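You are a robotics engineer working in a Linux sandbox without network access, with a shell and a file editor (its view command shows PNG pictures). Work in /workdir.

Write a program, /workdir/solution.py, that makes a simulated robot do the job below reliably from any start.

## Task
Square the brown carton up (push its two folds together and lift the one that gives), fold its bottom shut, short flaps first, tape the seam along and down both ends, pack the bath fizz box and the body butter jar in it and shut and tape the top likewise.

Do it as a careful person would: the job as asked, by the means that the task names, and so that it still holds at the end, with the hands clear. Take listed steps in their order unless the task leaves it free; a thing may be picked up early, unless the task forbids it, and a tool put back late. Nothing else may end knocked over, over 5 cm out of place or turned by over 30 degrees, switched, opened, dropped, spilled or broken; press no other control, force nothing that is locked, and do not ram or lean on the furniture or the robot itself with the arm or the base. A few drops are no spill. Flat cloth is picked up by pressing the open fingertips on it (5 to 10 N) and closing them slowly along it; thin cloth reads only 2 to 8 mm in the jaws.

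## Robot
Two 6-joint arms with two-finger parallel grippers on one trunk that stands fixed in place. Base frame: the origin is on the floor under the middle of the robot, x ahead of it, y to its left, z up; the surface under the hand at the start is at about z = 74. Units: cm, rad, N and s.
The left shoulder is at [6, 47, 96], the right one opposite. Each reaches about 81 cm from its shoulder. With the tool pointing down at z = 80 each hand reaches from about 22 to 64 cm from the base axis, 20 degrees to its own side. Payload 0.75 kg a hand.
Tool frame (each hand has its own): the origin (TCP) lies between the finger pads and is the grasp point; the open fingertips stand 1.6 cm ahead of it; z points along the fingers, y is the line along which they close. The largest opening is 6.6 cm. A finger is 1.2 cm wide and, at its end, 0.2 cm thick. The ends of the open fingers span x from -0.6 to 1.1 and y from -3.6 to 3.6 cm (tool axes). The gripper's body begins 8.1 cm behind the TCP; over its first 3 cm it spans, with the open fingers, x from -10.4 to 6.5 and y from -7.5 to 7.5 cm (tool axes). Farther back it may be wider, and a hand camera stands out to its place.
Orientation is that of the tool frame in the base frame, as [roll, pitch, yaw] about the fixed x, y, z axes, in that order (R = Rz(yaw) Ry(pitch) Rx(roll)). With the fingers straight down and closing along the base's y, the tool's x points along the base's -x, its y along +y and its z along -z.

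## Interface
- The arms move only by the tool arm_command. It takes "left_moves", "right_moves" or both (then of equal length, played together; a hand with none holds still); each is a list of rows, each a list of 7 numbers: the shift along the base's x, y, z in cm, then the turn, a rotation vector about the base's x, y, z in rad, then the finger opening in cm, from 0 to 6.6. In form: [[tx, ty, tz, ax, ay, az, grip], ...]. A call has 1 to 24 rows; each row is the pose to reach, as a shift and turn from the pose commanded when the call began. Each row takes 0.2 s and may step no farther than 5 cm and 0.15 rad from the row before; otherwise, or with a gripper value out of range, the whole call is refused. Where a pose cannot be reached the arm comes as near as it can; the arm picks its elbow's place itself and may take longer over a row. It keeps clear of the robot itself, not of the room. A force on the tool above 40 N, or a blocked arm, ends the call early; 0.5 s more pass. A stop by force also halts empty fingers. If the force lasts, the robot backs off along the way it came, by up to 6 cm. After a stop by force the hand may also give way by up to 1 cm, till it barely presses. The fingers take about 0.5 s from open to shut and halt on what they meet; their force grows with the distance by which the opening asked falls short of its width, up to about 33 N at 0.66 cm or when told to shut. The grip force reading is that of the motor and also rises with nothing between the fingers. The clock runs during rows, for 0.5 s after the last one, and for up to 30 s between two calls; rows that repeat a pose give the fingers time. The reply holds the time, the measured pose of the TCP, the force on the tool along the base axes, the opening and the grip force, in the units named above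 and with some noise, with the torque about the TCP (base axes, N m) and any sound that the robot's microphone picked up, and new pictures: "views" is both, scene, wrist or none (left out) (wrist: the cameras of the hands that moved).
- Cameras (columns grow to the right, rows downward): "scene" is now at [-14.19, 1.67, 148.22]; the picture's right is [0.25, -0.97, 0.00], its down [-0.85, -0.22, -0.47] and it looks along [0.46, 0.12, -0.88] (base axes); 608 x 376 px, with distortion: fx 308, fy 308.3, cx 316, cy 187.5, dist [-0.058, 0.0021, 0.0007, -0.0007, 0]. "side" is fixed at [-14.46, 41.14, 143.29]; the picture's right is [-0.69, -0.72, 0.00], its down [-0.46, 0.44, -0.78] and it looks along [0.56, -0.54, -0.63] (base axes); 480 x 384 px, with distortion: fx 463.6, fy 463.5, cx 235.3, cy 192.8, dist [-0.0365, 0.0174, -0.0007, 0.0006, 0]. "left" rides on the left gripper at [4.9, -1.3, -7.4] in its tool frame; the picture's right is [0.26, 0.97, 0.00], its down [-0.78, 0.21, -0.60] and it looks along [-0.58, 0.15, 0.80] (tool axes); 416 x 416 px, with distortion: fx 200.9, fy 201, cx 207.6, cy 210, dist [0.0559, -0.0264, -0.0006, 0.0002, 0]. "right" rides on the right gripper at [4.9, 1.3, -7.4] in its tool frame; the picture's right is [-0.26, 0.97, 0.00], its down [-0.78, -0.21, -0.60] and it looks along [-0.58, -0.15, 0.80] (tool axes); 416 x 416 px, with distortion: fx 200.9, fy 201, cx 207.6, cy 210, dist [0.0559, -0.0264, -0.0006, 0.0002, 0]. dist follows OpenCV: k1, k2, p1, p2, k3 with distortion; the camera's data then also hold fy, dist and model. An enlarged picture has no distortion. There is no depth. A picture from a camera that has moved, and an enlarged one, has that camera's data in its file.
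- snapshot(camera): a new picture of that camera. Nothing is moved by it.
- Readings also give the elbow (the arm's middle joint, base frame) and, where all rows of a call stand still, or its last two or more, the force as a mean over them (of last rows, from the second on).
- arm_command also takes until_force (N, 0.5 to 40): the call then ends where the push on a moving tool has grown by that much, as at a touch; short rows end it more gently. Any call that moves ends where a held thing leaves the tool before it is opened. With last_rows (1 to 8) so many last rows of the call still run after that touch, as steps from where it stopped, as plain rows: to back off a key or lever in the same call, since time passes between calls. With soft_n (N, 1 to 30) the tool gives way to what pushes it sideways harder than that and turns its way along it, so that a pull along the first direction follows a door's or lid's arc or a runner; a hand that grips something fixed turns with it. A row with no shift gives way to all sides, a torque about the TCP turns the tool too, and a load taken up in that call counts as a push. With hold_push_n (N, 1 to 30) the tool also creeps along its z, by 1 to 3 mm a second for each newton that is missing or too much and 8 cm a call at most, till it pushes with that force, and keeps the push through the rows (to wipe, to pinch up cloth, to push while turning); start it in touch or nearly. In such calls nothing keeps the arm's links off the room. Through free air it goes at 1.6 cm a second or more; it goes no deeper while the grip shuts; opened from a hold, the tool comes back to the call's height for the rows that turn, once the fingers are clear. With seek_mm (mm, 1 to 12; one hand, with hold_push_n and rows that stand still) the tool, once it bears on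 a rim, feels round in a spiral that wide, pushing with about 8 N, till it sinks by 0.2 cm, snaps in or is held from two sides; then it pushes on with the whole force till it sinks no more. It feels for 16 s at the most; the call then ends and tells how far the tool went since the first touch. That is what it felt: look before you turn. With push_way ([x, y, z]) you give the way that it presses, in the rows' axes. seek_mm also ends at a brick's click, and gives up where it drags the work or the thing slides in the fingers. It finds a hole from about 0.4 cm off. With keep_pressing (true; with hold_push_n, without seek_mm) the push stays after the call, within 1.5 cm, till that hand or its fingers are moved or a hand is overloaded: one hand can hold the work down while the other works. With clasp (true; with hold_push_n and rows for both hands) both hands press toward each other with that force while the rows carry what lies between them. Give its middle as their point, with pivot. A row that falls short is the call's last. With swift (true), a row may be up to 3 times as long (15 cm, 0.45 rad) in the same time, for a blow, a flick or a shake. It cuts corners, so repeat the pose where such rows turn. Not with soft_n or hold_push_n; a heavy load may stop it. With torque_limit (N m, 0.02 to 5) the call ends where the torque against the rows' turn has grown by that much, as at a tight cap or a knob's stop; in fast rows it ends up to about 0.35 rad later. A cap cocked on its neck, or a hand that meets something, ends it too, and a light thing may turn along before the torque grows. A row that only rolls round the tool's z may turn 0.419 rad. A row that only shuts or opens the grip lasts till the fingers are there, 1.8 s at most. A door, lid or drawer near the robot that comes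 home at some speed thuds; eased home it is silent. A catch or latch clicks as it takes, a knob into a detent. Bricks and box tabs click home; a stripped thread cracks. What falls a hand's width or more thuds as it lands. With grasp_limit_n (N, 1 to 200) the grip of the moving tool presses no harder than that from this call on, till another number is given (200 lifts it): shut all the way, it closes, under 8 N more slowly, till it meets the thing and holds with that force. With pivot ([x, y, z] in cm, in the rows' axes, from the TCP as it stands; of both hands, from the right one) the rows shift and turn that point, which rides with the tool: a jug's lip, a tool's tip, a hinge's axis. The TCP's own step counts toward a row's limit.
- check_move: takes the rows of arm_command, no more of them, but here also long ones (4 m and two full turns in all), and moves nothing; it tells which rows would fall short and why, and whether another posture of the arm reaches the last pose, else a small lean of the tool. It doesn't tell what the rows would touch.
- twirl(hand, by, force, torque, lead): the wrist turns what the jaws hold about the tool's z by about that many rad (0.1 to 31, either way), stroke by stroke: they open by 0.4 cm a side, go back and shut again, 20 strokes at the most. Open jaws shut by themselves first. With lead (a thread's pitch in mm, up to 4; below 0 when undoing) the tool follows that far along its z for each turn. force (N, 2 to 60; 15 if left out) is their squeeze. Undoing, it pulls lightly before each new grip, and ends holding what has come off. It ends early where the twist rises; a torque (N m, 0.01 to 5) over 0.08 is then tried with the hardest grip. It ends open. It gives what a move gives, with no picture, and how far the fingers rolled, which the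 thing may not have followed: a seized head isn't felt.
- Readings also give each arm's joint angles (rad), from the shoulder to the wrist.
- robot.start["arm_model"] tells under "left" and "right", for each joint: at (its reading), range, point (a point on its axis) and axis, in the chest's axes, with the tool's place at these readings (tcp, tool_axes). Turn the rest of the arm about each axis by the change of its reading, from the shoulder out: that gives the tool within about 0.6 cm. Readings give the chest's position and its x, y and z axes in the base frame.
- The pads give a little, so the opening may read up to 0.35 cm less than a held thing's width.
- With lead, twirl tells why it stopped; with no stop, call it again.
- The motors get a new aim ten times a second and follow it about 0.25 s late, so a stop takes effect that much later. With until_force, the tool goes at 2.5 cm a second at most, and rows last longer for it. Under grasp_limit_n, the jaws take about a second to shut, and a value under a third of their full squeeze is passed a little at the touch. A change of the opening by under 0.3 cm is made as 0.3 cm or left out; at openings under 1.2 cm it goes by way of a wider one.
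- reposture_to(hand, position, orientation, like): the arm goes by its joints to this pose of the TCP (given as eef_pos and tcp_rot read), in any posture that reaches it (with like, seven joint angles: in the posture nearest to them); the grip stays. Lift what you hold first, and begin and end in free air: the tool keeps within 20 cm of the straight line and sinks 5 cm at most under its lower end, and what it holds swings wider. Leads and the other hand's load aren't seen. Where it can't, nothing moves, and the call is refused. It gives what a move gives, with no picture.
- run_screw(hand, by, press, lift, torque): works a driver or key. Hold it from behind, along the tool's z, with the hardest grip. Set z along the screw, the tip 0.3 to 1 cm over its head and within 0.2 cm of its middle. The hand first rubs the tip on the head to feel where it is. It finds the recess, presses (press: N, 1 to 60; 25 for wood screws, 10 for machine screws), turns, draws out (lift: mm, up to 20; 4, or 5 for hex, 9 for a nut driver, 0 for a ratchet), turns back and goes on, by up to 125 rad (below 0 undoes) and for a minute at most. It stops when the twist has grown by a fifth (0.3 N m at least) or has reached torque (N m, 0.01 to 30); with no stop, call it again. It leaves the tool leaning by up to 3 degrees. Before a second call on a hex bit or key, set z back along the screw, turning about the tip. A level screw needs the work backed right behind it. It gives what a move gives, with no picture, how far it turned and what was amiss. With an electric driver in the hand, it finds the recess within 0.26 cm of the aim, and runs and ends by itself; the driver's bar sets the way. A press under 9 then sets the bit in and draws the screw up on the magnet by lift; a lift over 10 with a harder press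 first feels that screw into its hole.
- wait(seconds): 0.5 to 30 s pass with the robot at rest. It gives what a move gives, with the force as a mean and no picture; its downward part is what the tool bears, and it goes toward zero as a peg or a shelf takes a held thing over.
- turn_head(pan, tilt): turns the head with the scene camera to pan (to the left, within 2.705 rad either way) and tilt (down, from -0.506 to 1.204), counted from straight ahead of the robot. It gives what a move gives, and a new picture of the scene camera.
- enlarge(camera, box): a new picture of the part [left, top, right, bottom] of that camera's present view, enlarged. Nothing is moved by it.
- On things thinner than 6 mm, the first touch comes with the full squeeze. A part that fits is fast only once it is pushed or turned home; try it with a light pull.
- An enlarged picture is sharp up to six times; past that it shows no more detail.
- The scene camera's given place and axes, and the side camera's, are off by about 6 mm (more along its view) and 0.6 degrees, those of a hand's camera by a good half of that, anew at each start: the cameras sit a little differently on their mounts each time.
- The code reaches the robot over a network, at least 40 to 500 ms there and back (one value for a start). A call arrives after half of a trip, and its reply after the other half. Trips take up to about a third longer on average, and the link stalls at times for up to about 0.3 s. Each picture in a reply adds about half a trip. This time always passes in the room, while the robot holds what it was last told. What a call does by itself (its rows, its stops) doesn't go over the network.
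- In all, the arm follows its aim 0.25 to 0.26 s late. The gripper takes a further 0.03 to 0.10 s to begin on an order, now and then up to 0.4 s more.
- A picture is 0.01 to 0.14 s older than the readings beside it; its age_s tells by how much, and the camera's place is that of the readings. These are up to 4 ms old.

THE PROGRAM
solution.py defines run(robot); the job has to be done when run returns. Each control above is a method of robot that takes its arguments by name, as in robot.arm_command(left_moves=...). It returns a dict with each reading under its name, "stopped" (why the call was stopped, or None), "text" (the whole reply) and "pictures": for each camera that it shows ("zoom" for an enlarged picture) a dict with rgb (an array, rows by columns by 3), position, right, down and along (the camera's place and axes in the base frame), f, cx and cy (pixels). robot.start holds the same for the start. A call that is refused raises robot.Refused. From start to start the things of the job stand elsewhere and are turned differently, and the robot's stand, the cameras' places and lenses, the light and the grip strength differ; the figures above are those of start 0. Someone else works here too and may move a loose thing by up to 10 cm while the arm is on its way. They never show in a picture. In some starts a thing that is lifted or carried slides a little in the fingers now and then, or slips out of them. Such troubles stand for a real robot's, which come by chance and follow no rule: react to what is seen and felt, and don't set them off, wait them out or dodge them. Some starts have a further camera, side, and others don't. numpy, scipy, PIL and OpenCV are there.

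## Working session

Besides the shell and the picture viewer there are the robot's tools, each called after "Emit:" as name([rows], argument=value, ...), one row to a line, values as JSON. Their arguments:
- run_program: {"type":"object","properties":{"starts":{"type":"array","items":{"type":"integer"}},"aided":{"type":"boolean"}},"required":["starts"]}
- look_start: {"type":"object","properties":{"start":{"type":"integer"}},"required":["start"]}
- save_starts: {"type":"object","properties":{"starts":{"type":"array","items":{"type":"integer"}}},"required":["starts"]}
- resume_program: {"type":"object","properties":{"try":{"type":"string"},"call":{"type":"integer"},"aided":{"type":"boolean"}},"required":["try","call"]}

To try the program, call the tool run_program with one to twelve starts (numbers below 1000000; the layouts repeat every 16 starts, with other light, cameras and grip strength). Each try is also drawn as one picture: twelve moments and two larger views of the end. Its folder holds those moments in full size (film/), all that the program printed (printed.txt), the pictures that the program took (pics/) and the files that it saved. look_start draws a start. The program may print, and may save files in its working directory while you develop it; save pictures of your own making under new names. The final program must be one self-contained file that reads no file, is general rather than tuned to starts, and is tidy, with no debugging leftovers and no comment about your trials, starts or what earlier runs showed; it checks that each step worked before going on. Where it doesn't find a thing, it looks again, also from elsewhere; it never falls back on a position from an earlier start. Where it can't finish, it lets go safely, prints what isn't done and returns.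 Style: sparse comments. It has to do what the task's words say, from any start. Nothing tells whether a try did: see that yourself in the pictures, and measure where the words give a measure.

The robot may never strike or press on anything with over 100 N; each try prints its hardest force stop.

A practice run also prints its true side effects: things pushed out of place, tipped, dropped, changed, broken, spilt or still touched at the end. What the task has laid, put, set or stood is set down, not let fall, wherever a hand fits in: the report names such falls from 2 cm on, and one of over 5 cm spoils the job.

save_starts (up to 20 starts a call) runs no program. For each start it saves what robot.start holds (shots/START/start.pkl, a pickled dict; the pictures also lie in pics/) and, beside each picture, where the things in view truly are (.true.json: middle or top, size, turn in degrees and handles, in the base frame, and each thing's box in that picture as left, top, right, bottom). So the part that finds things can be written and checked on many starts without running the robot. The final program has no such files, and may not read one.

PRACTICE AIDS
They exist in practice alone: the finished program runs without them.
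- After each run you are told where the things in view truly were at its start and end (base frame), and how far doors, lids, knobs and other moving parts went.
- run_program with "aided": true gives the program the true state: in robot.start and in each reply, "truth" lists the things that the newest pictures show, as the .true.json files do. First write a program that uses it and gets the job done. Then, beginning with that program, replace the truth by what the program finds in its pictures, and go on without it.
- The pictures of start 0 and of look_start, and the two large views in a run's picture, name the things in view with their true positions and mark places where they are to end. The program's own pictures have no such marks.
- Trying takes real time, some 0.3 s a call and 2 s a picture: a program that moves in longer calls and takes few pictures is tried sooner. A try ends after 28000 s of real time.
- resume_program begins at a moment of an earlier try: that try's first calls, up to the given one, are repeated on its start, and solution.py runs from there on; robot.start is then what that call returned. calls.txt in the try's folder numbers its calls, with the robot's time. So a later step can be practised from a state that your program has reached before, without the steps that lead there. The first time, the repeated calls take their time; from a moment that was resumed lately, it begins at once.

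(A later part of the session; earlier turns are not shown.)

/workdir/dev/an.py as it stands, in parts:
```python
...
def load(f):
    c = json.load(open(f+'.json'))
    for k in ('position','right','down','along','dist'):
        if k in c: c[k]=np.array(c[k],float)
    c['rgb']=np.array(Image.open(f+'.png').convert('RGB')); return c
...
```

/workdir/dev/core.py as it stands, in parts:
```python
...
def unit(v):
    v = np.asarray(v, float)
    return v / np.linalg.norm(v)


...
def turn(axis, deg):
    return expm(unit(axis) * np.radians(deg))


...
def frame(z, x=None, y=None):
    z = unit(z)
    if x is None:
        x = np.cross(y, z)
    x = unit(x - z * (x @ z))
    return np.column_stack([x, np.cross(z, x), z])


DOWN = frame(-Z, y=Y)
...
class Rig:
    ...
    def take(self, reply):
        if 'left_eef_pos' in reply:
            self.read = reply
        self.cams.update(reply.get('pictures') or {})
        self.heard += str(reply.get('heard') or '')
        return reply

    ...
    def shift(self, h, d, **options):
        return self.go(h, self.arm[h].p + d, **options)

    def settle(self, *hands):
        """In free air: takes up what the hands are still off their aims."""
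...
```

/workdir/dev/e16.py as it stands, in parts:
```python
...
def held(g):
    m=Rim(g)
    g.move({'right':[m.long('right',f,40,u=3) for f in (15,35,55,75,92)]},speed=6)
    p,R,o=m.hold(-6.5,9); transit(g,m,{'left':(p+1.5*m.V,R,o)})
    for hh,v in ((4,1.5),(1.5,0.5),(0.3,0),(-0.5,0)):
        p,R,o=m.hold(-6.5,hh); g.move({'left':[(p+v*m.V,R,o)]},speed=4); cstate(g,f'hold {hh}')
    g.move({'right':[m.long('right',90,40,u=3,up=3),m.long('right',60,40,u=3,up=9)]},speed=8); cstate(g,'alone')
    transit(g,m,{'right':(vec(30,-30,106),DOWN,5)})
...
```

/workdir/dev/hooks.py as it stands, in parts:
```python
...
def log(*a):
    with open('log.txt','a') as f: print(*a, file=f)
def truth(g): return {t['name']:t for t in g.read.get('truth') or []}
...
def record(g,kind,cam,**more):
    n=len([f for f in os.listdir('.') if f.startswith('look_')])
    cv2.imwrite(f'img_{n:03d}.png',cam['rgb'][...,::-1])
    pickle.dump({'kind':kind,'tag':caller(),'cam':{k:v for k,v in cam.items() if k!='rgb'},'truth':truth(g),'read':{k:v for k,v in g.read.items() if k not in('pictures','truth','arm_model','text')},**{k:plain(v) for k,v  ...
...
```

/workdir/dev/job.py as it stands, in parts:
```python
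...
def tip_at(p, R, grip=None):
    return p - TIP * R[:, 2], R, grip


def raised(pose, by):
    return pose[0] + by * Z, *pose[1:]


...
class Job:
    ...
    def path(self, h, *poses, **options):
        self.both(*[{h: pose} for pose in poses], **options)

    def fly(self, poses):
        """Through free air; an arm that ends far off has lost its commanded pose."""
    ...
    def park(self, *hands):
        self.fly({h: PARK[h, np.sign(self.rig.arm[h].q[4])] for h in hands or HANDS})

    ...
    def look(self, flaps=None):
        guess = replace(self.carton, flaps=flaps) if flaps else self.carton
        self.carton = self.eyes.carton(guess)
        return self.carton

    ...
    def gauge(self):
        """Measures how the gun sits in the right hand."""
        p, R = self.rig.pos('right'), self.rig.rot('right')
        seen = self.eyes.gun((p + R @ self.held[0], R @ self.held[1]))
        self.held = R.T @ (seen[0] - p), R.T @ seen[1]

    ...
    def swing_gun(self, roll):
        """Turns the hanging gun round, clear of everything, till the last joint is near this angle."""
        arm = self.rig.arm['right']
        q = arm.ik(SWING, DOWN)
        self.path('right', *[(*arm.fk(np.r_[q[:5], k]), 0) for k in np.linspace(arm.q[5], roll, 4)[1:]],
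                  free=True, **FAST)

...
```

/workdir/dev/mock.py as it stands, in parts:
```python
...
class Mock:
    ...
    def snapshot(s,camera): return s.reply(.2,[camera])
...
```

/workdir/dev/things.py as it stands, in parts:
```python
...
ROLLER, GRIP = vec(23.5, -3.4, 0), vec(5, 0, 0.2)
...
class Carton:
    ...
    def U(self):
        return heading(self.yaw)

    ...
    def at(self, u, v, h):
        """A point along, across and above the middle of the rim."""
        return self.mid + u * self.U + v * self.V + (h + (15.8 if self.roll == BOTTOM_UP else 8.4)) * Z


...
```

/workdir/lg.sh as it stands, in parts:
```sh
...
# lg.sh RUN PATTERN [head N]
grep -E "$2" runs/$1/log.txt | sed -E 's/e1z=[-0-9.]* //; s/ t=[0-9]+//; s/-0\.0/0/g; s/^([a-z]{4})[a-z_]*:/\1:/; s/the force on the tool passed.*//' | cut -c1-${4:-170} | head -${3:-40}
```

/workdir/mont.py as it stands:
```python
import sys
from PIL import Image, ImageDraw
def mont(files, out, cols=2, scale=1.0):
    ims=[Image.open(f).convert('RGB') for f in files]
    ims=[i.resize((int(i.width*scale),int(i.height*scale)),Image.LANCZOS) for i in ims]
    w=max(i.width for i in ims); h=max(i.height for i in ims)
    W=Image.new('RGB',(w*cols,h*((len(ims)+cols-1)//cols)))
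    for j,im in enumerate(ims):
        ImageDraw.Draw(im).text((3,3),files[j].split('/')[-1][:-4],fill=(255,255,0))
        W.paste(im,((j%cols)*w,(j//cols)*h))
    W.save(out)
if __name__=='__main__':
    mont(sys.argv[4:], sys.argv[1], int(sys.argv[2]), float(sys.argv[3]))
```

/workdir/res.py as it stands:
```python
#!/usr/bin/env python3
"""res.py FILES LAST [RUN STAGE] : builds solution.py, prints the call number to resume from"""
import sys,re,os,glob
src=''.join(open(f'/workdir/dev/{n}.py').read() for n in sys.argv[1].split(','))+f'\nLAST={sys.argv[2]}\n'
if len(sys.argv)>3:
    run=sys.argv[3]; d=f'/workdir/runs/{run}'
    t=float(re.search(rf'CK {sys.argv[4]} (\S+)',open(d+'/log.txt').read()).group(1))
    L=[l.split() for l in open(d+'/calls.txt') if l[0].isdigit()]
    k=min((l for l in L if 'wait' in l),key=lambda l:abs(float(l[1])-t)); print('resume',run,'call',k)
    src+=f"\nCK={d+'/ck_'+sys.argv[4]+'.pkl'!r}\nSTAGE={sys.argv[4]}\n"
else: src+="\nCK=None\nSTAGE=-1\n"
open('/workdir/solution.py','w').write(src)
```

View /workdir/runs/062_start7/film.png

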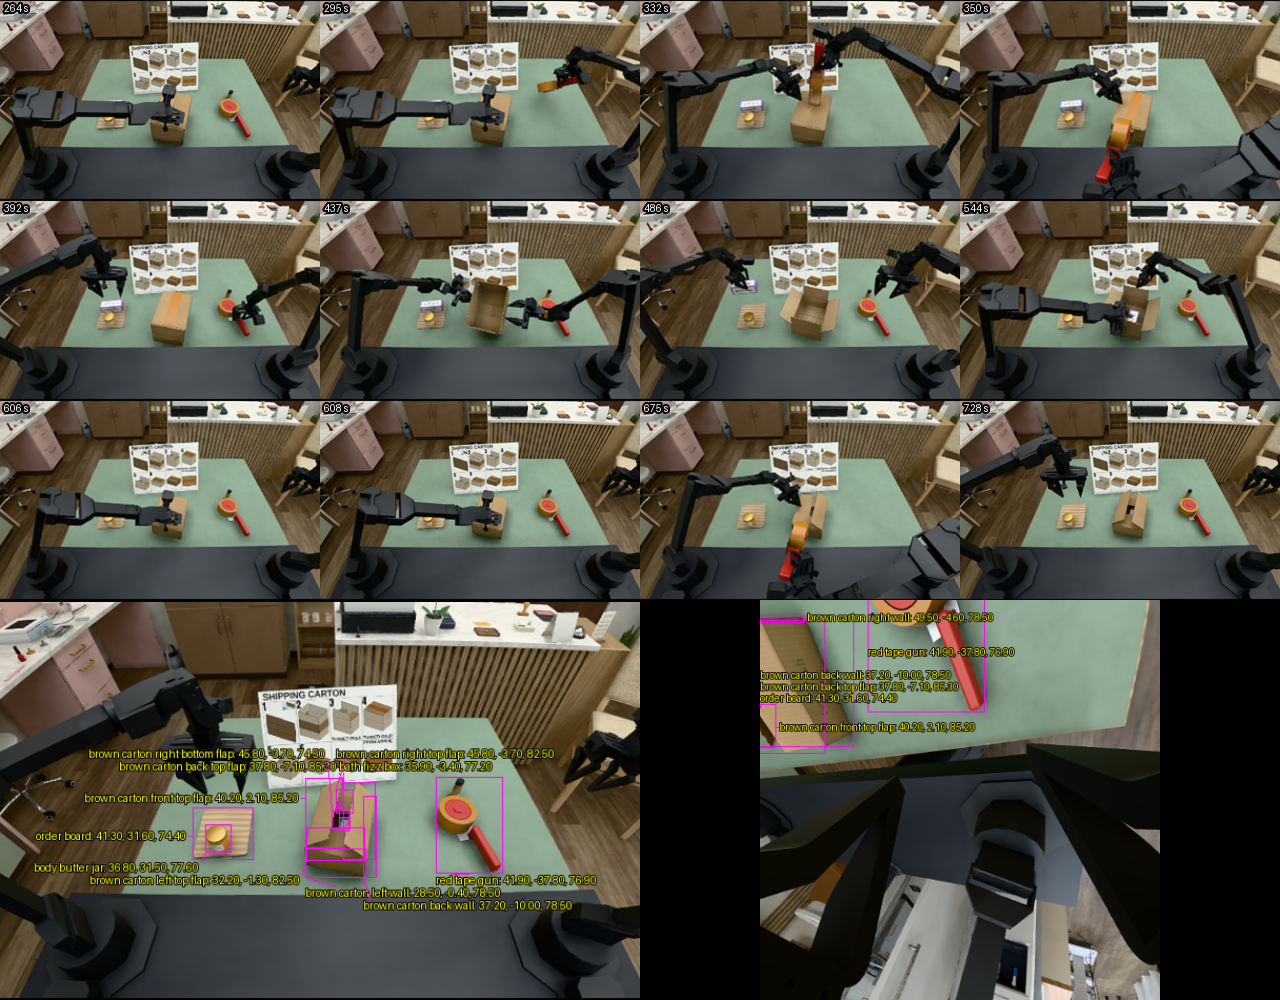

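```bash
cd /workdir && awk '/== 14/,/CK 14/' runs/062_start7/log.txt | sed -E 's/e1z=[-0-9.]* //; s/ t=[0-9]+//; s/-0\.0([, ])/0\1/g; s/ th=[0-9]+//; s/\| r [^ ]* /| /; s/c=//; s/,78.5//; s/o=2.2.2[78] \|//; s/ ax=[^ ]*//' | cut -c1-150 | grep -vE "tape:(24|26|27|37|38|4[4-7])"; awk '/== 11/,/CK 11/' runs/062_start7/log.txt | sed -E 's/ t=[0-9]+//; s/c=[^|]*//' | cut -c1-150; ls runs/062_start7/img* | wc -l; python3 - <<'E'
import pickle,glob
print([(f[-7:-4],pickle.load(open(f,'rb'))['kind']) for f in sorted(glob.glob('runs/062_start7/look*'))])
E
```

```text
== 14 seal
swing_gun:4 38.6,-2.2 y-13 F[90 90 90 90] | e=-0.1,0.0,0.1 F=11,1,0  roller 9.2,-53.7,11.4 d=0.2,-0.3,0.2 lean=10 
tape:28 38.6,-2.2 y-13 F[90 90 90 90] | e=0.7,-0.7,0.5 F=24,13,-3  roller 11.9,-0.4,-4.3 d=0.3,-0.1,0.1 lean=5 
tape:29 38.6,-2.2 y-13 F[90 90 90 90] | e=0.2,-0.1,-0.1 F=-20,-13,-11  roller 11.7,0,0.9 d=0.4,0.0,0.0 lean=4 
tape:30 38.6,-2.2 y-13 F[90 90 90 90] | e=-0.1,0,0.9 F=22,14,5  roller 10.3,0.3,1.7 d=0.3,0.0,0.0 lean=4 
tape:31 38.6,-2.2 y-13 F[90 90 90 90] | e=-0.2,-0.1,0.9 F=16,14,2  roller 2.4,0.5,1.7 d=0.4,0.3,0.0 lean=1 
tape:32 38.6,-2.2 y-13 F[88 88 90 90] | l -6.8,-0.2,2.8 e=-0.3,-0.2,0.1 F=-1,0,-7 | roller 2.1,0.2,2.0 d=0.2,0.0,0.0 lean=1  heard=rip
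tape:33 38.6,-2.2 y-13 F[88 88 90 90] | l 0.9,5.5,2.7 e=0,0.2,-0.3 F=-12,10,2 | roller 2.2,0.3,2.0 d=0.2,0.0,0 lean=1 
tape:34 38.6,-2.3 y-13 F[88 88 90 90] | l 1.2,5.3,0.0 e=0.2,-0.1,0.8 F=-1,3,15 | roller 2.2,0.3,2.0 d=0.2,0.0,0.0 lean=1 
tape:35 38.6,-2.3 y-13 F[89 66 90 90] | e=0.1,-0.3,0.9 F=8,14,-2  roller -12.6,0.5,2.3 d=0.1,0.3,0.2 lean=6  heard=snap, rip
tape:36 38.6,-2.3 y-13 F[89 50 90 90] | e=-0.1,0.1,0.0 F=6,-13,-4  roller -15.8,0.6,2.2 d=-0.4,0.5,0.4 lean=61 
tape:39 38.7,-2.3 y-13 F[89 50 90 90] | e=-0.6,0.1,0.6 F=-8,15,-8  roller -12.2,0.3,-0.3 d=-0.4,0.0,-0.6 lean=59 
tape:40 38.7,-2.3 y-13 F[89 50 90 90] | e=-0.5,0.1,-0.1 F=-6,3,2  roller -12.2,0.3,-3.0 d=-0.6,0,-0.7 lean=59 
tape:41 38.7,-2.3 y-13 F[89 50 90 90] | e=-0.5,0.2,0.2 F=-5,3,2  roller -12.3,0.4,-5.7 d=-0.7,-0.1,-0.8 lean=59  heard=rip
tape:42 39.0,-2.5 y-12 F[89 55 90 90] | e=-1.2,0.3,0.8 F=-8,15,-7  roller -14.7,0.8,-5.6 d=-0.9,-0.2,-0.6 lean=34 
tape:43 39.0,-2.5 y-11 F[88 50 90 90] | e=0.1,0,0.8 F=2,-14,-5  roller -16.3,0.5,-4.3 d=-0.7,-0.2,-0.5 lean=35 
CK 14 703.8
== 11 pack_jar
pack:11 | l -9.3,32.6,12.6 e=-0.1,-0.1,0.7 F=8,-8,0 | box -2.8,-1.5,-5.2 t0 | jar -9.8,32.2,-4.8 t0 
pack:12 | l -9.4,32.8,1.0 e=-0.1,0.0,0.1 F=2,-2,5 | box -2.8,-1.5,-5.2 t0 | jar -9.8,32.2,-4.8 t0 
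pack:13 | l -9.3,32.6,0.8 e=-0.1,-0.2,-0.1 F=1,-0,5 | box -2.8,-1.5,-5.2 t0 | jar -9.8,32.2,-4.8 t0 
pack:15 | l -7.9,31.8,-2.1 e=0.9,-1.3,2.0 F=-2,2,30 | box -2.8,-1.5,-5.2 t0 | jar -9.0,31.8,-4.1 t18 
pack:16 | l -7.7,31.7,-2.1 e=1.1,-1.4,2.0 F=-5,2,34 o=5.7/11 | box -2.8,-1.5,-5.2 t0 | jar -9.1,32.0,-4.1 t17 
pack:18 | l -9.2,32.5,11.3 e=-0.0,-0.3,0.1 F=0,-0,-7 o=2.2/0 | box -2.8,-1.5,-5.2 t0 | jar -10.0,32.3,-4.8 t0 
pack:23 | l 6.9,4.0,11.1 e=-0.2,0.0,-0.6 F=-10,15,-4 | box -2.8,-1.5,-5.2 t0 | jar -10.0,32.3,-4.8 t0 
pack:24 | l 7.1,3.7,11.7 e=-0.1,-0.3,-0.0 F=-8,10,-4 | box -2.8,-1.5,-5.2 t0 | jar -10.0,32.3,-4.8 t0 
pack:25 | l 7.1,2.2,1.1 e=0.1,0.2,-0.6 F=2,0,4 | box -2.8,-1.5,-5.2 t0 | jar -10.0,32.3,-4.8 t0 
pack:26 | l 7.6,1.6,-4.3 e=0.1,-0.4,-0.1 F=-10,15,3 | box -2.8,-1.5,-5.2 t0 | jar -10.0,32.3,-4.8 t0 
pack:27 | l 7.7,1.6,-4.3 e=0.2,-0.4,-0.0 F=-5,7,3 | box -2.8,-1.5,-5.2 t0 | jar -10.0,32.3,-4.8 t0 
pack:28 | l 7.3,1.8,2.2 e=0.1,-0.2,0.5 F=-0,1,-7 | box -2.8,-1.5,-5.2 t0 | jar -9.9,32.3,-4.8 t0 
pack:29 | l 6.2,3.6,12.5 e=0.0,-0.3,0.8 F=-0,0,-6 | box -2.8,-1.5,-5.2 t0 | jar -9.9,32.3,-4.8 t0 
pack:30 | l -15.7,19.0,23.8 e=-0.3,0.2,0.8 F=6,-9,4 | box -2.8,-1.5,-5.2 t0 | jar -9.9,32.3,-4.8 t0 
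CK 11 536.0
33
[('000', 'carton'), ('001', 'gun'), ('002', 'gun'), ('003', 'gun'), ('004', 'gun'), ('005', 'gun'), ('006', 'gun'), ('007', 'carton'), ('008', 'carton'), ('009', 'carton'), ('010', 'carton'), ('011', 'carton'), ('012', 'box'), ('013', 'wrist_box'), ('014', 'box'), ('015', 'carton'), ('016', 'jar'), ('017', 'wrist_jar'), ('018', 'jar'), ('019', 'carton'), ('020', 'carton'), ('021', 'carton'), ('022', 'carton'), ('023', 'scene'), ('024', 'gun'), ('025', 'gun'), ('026', 'carton'), ('027', 'gun'), ('028', 'gun'), ('029', 'gun'), ('030', 'gun'), ('031', 'gun'), ('032', 'gun')]
```

```bash
cd /workdir && python3 mont.py /tmp/m.png 3 0.9 runs/062_start7/img_{002,004,007,029,032,017}.png
```

```text
(no output)
```

View /tmp/m.png

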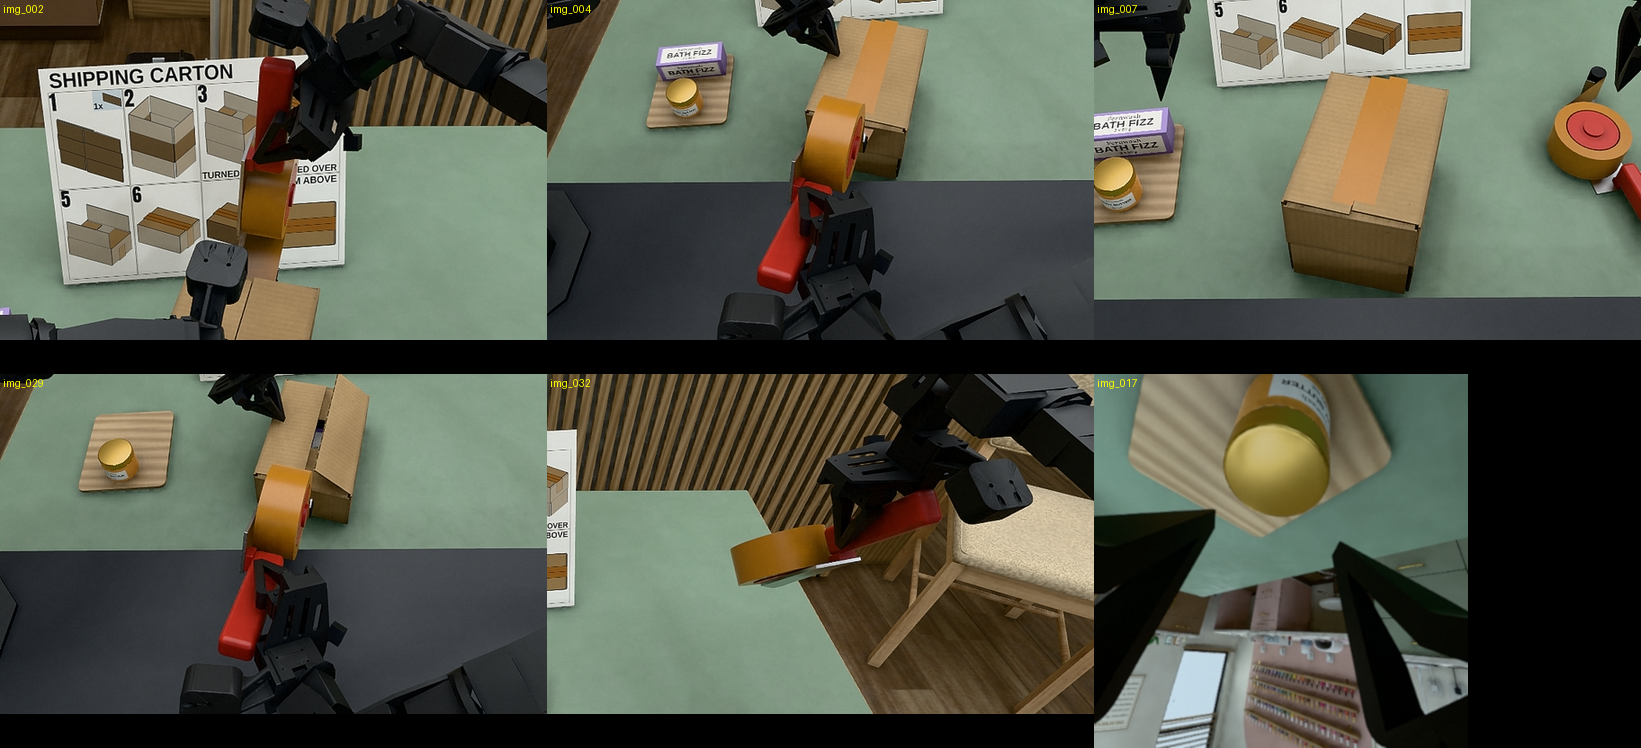

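```bash
cd /workdir && cat > dev/e20.py <<'E'

def tape_test(self):
    rig,c=self.rig,self.look()
    def roller(u,up,lean,v=0.0):
        R=turn(Z,c.yaw)@turn(Y,90-lean)@turn(X,90)@self.held[1].T
        return c.at(u,v,up)-R@(self.held[0]+self.held[1]@ROLLER),R,0
    def run(*points,speed=3):
        log('>',points[-1]); rig.heard=''; self.path('right',*[roller(*p) for p in points],speed=speed); return rig.heard
    def place(*point):
        rig.settle('right'); self.gauge(); run(point); rig.settle('right')
    def steady(u,up): return tip_at(c.at(u,5.3,up),turn(c.U,-40)@frame(turn(c.V,5)@-Z,x=-c.U),0)
    def left_over():
        rig.shift('left',3*Z,speed=6)
        self.path('left',tip_at(c.at(-6,3,4),frame(turn(c.V,-10)@-Z,x=-c.U),0),steady(-5,4),steady(1,3)); self.path('left',steady(1,-0.8),speed=4)
    def leave():
        self.path('left',steady(1,3),raised(steady(1,3),6)); self.park('left'); run((-10,max(4,clear-5),25,-4),(4,clear,0,-20),speed=14); self.look()
        k=1; C=np.column_stack([[0.26,0.97,0],[-0.78,0.21,-0.6],[-0.58,0.15,0.8]]); eye=c.at(20,12,12); a=unit(c.at(10,0,-2)-eye); r=unit(np.cross(a,c.V))
        try:
            self.path('left',(c.at(12,14,14),DOWN,6.6),(c.at(15,5,5),turn(Z,-40)@DOWN,6.6)); rig.take(rig.robot.snapshot(camera='left')); record(rig,'left',rig.cams['left'])
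        except Trouble as e: log(e)
    clear=95-c.at(0,0,0)[2]
    self.swing_gun(-1.5); self.fly({'right':roller(12,clear,3,-24)}); self.gauge(); run((14.5,3,3,-12),(14.5,-4.8,3),speed=10)
    exec(TRIAL,{**globals(),**locals()})
Job.seal=tape_test
TRIAL='''
place(14,-5.5,3)
for u,h in((10.2,-5.5),(10.2,-4.5),(9.5,-4.5),(9.5,-3.5),(8.8,-3.5),(8.8,-2.5),(9.5,-1.5),(10.2,-0.5),(10.8,1)): run((u,h,3))
run((11,2.2,3),(10.3,2,3),(10,0.5,3),speed=2)
for u,h in((8.5,0.5),(7,0.5),(5.5,1.1),(4,1.4),(2.5,0.8),(1,0.8)): run((u+1,h,0),(u,h,0))
left_over()
run((-8,0.5,5),speed=4); run((-10,0.4,5)); run((-11,0.3,8)); run((-11.6,0.1,15)); run((-11.8,-0.3,25)); run((-11.6,-0.3,40)); run((-11.4,-0.3,55)); self.gauge()
for h in(-0.5,-1.5,-2.5,-3.5,-4.5,-5.5): run((-10.6,h,60))
run((-11.2,-5.5,50)); run((-11.7,-5.5,38)); run((-15,-4.5,38)); run((-16,4,35),speed=6)
leave()
'''
E
cat > tl.sh <<'E'
#!/bin/bash
# tl.sh RUN : condensed tape log
sed -E 's/e1z=[-0-9.]* //; s/ t=[0-9]+//; s/-0\.0([, ])/0\1/g; s/ th=[0-9]+//; s/\| r [^ ]* /| /; s/c=//; s/,(85.9|78.5)//; s/o=2.2.(2[5-9]|3.) \|//; s/F\[90 90 90 90\] //; s/^\? //; s/ F=[^ ]*//' runs/$1/log.txt | awk '/^>/{printf "%-18s", substr($0,3); next}{print}' | cut -c1-${2:-150}
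E
chmod +x tl.sh; ./res.py core,things,stub,job,hooks,e20 6 061_start7 5
```

```text
resume 061_start7 call ['183', '298.9', 's', 'wait']
```

Emit:
resume_program(try="061_start7", call=183, aided=true)

```text
start 7: the program ran to its end; ended at 386 s after 52 calls; force stops 0; side effects: order gun is still touched; picture: runs/063_start7/film.png
truly, at the start (base frame, cm): brown carton middle [36.2, 8.2, 74.2], turned -105.0 degrees; bath fizz box middle [46.1, 31.9, 77.4], turned -83.0 degrees; brown carton inside top [32.6, 9.1, 81.8], turned -105.0 degrees; body butter jar middle [37.0, 31.3, 77.6], turned -86.0 degrees; brown carton back wall middle [32.4, -6.3, 75.1], turned to 178.0 degrees (shut 90.0, open 0.0); brown carton back top flap middle [40.3, -8.4, 75.1], turned to 0.0 degrees (shut 90.0, open 0.0); brown carton back bottom flap middle [24.5, -4.3, 75.1], turned to 0.0 degrees (shut 90.0, open 0.0); brown carton left wall middle [36.9, 11.1, 74.8], turned to 2.0 degrees (shut 90.0, open 0.0); brown carton front top flap middle [44.0, 6.1, 74.2], turned to 0.0 degrees (shut 90.0, open 0.0); brown carton left top flap middle [44.4, 9.1, 74.8], turned to 0.0 degrees (shut 90.0, open 0.0); brown carton front bottom flap middle [28.3, 10.2, 74.2], turned to 0.0 degrees (shut 90.0, open 0.0); brown carton left bottom flap middle [29.4, 13.0, 74.8], turned to 0.0 degrees (shut 90.0, open 0.0); order board middle [41.3, 31.6, 74.4], turned -86.0 degrees; carton leaflet middle [69.9, 0.7, 87.3], turned -85.0 degrees; red tape gun middle [41.0, -38.0, 76.9], turned 10.0 degrees
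truly, at the end (base frame, cm): brown carton middle [36.1, 4.3, 85.9], turned 165.0 degrees; bath fizz box middle [46.1, 31.9, 77.4], turned -83.0 degrees; brown carton inside top [34.2, -3.1, 89.6], turned 165.0 degrees; body butter jar middle [37.0, 31.3, 77.6], turned -86.0 degrees; red tape gun middle [37.4, -24.7, 108.5], turned -125.0 degrees; brown carton front bottom flap middle [35.1, 0.6, 90.2], turned to 90.2 degrees (shut 90.0, open 0.0); brown carton right bottom flap middle [27.9, -1.3, 89.8], turned to 89.9 degrees (shut 90.0, open 0.0); brown carton back bottom flap middle [33.8, -7.0, 90.2], turned to 90.2 degrees (shut 90.0, open 0.0); brown carton right wall middle [24.1, -0.5, 85.9], turned to 92.3 degrees (shut 90.0, open 0.0); brown carton left bottom flap middle [41.1, -5.1, 89.8], turned to 89.9 degrees (shut 90.0, open 0.0); brown carton back wall middle [32.8, -10.7, 85.9], turned to 87.7 degrees (shut 90.0, open 0.0); brown carton front top flap middle [36.1, 4.3, 77.8], turned to 0.8 degrees (shut 90.0, open 0.0); brown carton left wall middle [44.8, -5.9, 85.9], turned to 92.3 degrees (shut 90.0, open 0.0); brown carton right top flap middle [24.1, -0.5, 78.2], turned to 0.1 degrees (shut 90.0, open 0.0); order board middle [41.3, 31.6, 74.4], turned -86.0 degrees; brown carton back top flap middle [32.8, -10.6, 77.8], turned to 1.2 degrees (shut 90.0, open 0.0)
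truly, parts that move: brown carton back wall turns from 90 (shut) to 0 (open) degrees: 178 at the start, 87.7 to 178 on the way, 87.7 at the end; brown carton back top flap turns from 90 (shut) to 0 (open) degrees: 0 at the start, -0.9 to 2.3 on the way, 1.2 at the end; brown carton back bottom flap turns from 90 (shut) to 0 (open) degrees: 0 at the start, 0 to 90.3 on the way, 90.2 at the end; brown carton left wall turns from 90 (shut) to 0 (open) degrees: 2 at the start, 2 to 92.3 on the way, 92.3 at the end; brown carton front top flap turns from 90 (shut) to 0 (open) degrees: 0 at the start, -0.1 to 3.3 on the way, 0.8 at the end; brown carton left top flap turns from 90 (shut) to 0 (open) degrees: 0 at the start, 0 to 0 on the way, 0 at the end; brown carton front bottom flap turns from 90 (shut) to 0 (open) degrees: 0 at the start, 0 to 90.3 on the way, 90.2 at the end; brown carton left bottom flap turns from 90 (shut) to 0 (open) degrees: 0 at the start, 0 to 90 on the way, 89.9 at the end
```

```bash
cd /workdir && ./tl.sh 063_start7 | tail -n +7 | sed -E 's/tape_test:[0-9]+ //; s/34\.[0-9],-3\.[0-9] y-15 //; s/ d=[^ ]*//' | grep -v "| l "; python3 mont.py /tmp/m.png 2 0.9 $(ls runs/063_start7/img_* | tail -2)
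```

```text
<module>:0 | e=-0.1,0,0.0  roller 14.1,0.0,-5.5 lean=4 ax=-0.00,-1.00,-0.00 
(10.2, -5.5, 3)   <module>:0 | e=0.7,-0.6,0.3  roller 12.0,-0.3,-5.3 lean=6 ax=-0.00,-1.00,-0.00 
(10.2, -4.5, 3)   <module>:0 | e=0.5,-0.6,0.6  roller 12.1,-0.4,-3.9 lean=7 ax=0.01,-1.00,-0.00 
(9.5, -4.5, 3)    <module>:0 | e=0.8,-0.7,0.3  roller 12.0,0.0,-4.3 lean=7 ax=-0.03,-1.00,-0.02 
(9.5, -3.5, 3)    <module>:0 | e=0.6,-0.6,0.6  roller 12.0,-0.4,-2.9 lean=8 ax=-0.01,-1.00,-0.00  heard=rip
(8.8, -3.5, 3)    <module>:0 | e=1.0,-0.8,0.4  roller 12.1,-0.5,-3.3 lean=9 ax=0.01,-1.00,-0.00 
(8.8, -2.5, 3)    <module>:0 | e=0.9,-0.8,0.3  roller 12.1,-0.5,-2.3 lean=10 ax=-0.02,-1.00,-0.00 
(9.5, -1.5, 3)    <module>:0 | e=0.6,-0.6,-0.3  roller 12.1,-0.3,-2.0 lean=8 ax=-0.07,-1.00,-0.00 
(10.2, -0.5, 3)   <module>:0 | e=0.3,-0.3,-0.3  roller 12.2,-0.2,-0.9 lean=8 ax=-0.04,-1.00,0.00 
(10.8, 1, 3)      <module>:0 | e=0.2,-0.1,-0.3  roller 12.2,0.0,0.6 lean=6 ax=-0.03,-1.00,0.00 
(10, 0.5, 3)      <module>:0 | e=0,-0.2,1.4  roller 10.8,0.2,1.8 lean=5 ax=0.00,-1.00,-0.02  heard=rip
(8.5, 0.5, 0)     <module>:0 | e=0,-0.2,1.4  roller 9.0,0.1,1.8 lean=1 ax=0.02,-1.00,-0.02 
(7, 0.5, 0)       <module>:0 | e=0,-0.2,1.4  roller 7.5,0.0,1.8 lean=1 ax=0.02,-1.00,-0.02  heard=rip
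(5.5, 1.1, 0)     <module>:0 | e=0.0,-0.1,0.8  roller 6.1,0.5,1.7 lean=2 ax=-0.07,-1.00,-0.02 
(4, 1.4, 0)       <module>:0 | e=0,-0.1,0.5  roller 4.5,0.5,1.7 lean=1 ax=-0.08,-1.00,-0.01 
(2.5, 0.8, 0)     <module>:0 | e=-0.1,-0.2,1.1  roller 3.2,0.2,1.8 lean=2 ax=-0.02,-1.00,-0.02  heard=rip
(1, 0.8, 0)       <module>:0 | e=0,-0.2,1.1  roller 1.7,0.2,1.8 lean=2 ax=-0.02,-1.00,-0.02 
(-8, 0.5, 5)      <module>:0 | e=0,-0.3,1.2  roller -7.5,0.8,1.8 lean=6 ax=-0.04,-1.00,-0.03  heard=snap, rip
(-10, 0.4, 5)     <module>:0 | e=0.0,-0.3,1.3  roller -9.5,0.8,1.8 lean=6 ax=-0.04,-1.00,-0.03  heard=rip
(-11, 0.3, 8)     <module>:0 | e=0.0,-0.4,1.3  roller -10.6,0.7,1.8 lean=9 ax=0.01,-1.00,-0.04 
(-11.6, 0.1, 15)  <module>:0 | e=-0.2,-0.6,0.9  roller -11.7,0.4,1.2 lean=15 ax=-0.06,-1.00,-0.03 
(-11.8, -0.3, 25) <module>:0 | e=-0.2,-0.1,-0.3  roller -12.2,0.4,-0.4 lean=24 ax=-0.04,-1.00,-0.02 
(-11.6, -0.3, 40) <module>:0 | e=-0.1,-0.1,-0.2  roller -12.1,0.6,-0.3 lean=39 ax=-0.03,-1.00,-0.04 
(-11.4, -0.3, 55) <module>:0 | e=-0.2,-0.1,-0.1  roller -12.3,0.6,-0.5 lean=53 ax=-0.01,-1.00,-0.04 
(-10.6, -0.5, 60) <module>:0 | e=-0.7,-0.1,-0.4  roller -12.0,0.4,-1.5 lean=57 ax=0.02,-1.00,0.00  heard=rip
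(-10.6, -1.5, 60) <module>:0 | e=-0.7,0,-0.3  roller -12.2,0.5,-2.6 lean=57 ax=0.02,-1.00,0.00 
(-10.6, -2.5, 60) <module>:0 | e=-0.6,0.0,-0.5  roller -12.1,0.5,-3.7 lean=57 ax=0.03,-1.00,0.02 
(-10.6, -3.5, 60) <module>:0 | e=-0.6,0,-0.3  roller -12.1,0.6,-4.6 lean=57 ax=0.02,-1.00,0.00 
(-10.6, -4.5, 60) <module>:0 | e=-0.6,0,-0.4  roller -12.1,0.6,-5.7 lean=57 ax=0.02,-1.00,0.00 
(-10.6, -5.5, 60) <module>:0 | e=-0.6,0,-0.4  roller -12.1,0.6,-6.7 lean=57 ax=0.02,-1.00,0.00 
(-11.2, -5.5, 50) <module>:0 | e=-0.1,-0.2,-0.1  roller -12.2,0.3,-6.2 lean=47 ax=0.00,-1.00,0.00 
(-11.7, -5.5, 38) <module>:0 | e=-0.2,-0.2,0.0  roller -12.8,0.4,-6.0 lean=35 ax=0.02,-1.00,0.00 
(-15, -4.5, 38)   <module>:0 | e=0,-0.2,-0.2  roller -15.8,0.3,-5.1 lean=36 ax=0.01,-1.00,0.00 
(-16, 4, 35)      <module>:0 | e=0,-0.3,0.1  roller -16.9,0.2,3.6 lean=33 ax=0.01,-1.00,0.00 
(4, np.float64(5.200000000000003), 0, -20)leave:0 | e=-0.2,0.1,0  roller 3.2,-20.6,4.5 lean=-0 ax=0.05,-1.00,0.02  hea
the left hand cannot reach [ 50.   7. 104.]
CK 6 386.0
```

View /tmp/m.png

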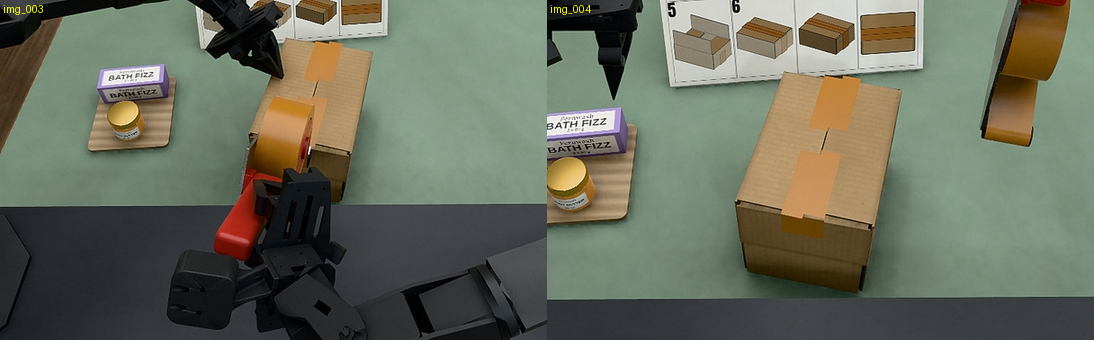

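```bash
cd /workdir && python3 - <<'E'
import json,numpy as np
np.set_printoptions(precision=2,suppress=True)
for run,yaw,sel in (('037_start44',-10,slice(0,99)),('040_start44',-10,slice(0,99)),('058_start7',-15,slice(9,15)),('063_start7',-15,slice(5,99))):
    a=np.radians(yaw); U=np.array([np.cos(a),np.sin(a),0]); V=np.array([-U[1],U[0],0]); out=[]
    for d in list(map(json.loads,open(f'runs/{run}/truth.jsonl')))[sel]:
        r=d['r']
        if run[:3]=='037' and d['tag'] not in('press','up','corner','top'): continue
        out.append(f"{d['tag'][:8].replace('<module>','')}:{np.array(r['right_ft_torque'])@V:.2f}/{r['right_force'][2]:.0f}{'*' if 'rip' in str(r.get('heard')) else ''}")
    print(run,' '.join(out))
E
```

```text
037_start44 press:-0.74/-6 up:-0.58/-12* corner:-0.48/-1* top:0.19/1* top:0.17/2* up:-0.05/-7
040_start44 edge:0.09/-3 lean:0.50/-2 aimed:0.32/-8 aimed:0.23/-11 in -11.8:0.43/-9 in -10.6:0.78/-8* down -1:1.01/4* down -2.:0.99/3* down -4.:0.99/4 tip 52:0.49/-11 tip 42:0.30/-10 away:0.20/-1 up:0.22/-9 cut:0.02/-10
058_start7 tape:17:0.06/-8 tape:18:0.13/-3 tape:20:-0.66/3 tape:21:-0.53/-16* tape:22:-0.59/7* tape:23:-1.27/7
063_start7 :0.33/2 :-0.30/0 :-0.67/-12 :-0.71/-2 :-0.80/-13* :-0.56/1 :-0.90/-13 :-0.81/-13 :-0.43/-13 :-0.21/-14 :0.17/10* :0.29/9 :0.27/9* :0.19/6 :0.30/6 :0.28/7* :0.30/6 left_ove:0.28/7 left_ove:0.01/4 left_ove:-0.00/3 :0.25/7* :0.19/7* :0.12/7 :0.31/-1 :0.55/1 :0.62/-8 :0.71/-6 :1.18/0* :0.44/1 :0.51/1 :0.51/2 :0.58/1 :0.50/1 :0.09/-7 :0.02/-6 :0.27/-7 :0.20/-10 leave:0:0.28/-10 leave:0:0.24/-10 leave:0:-0.12/-13
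```

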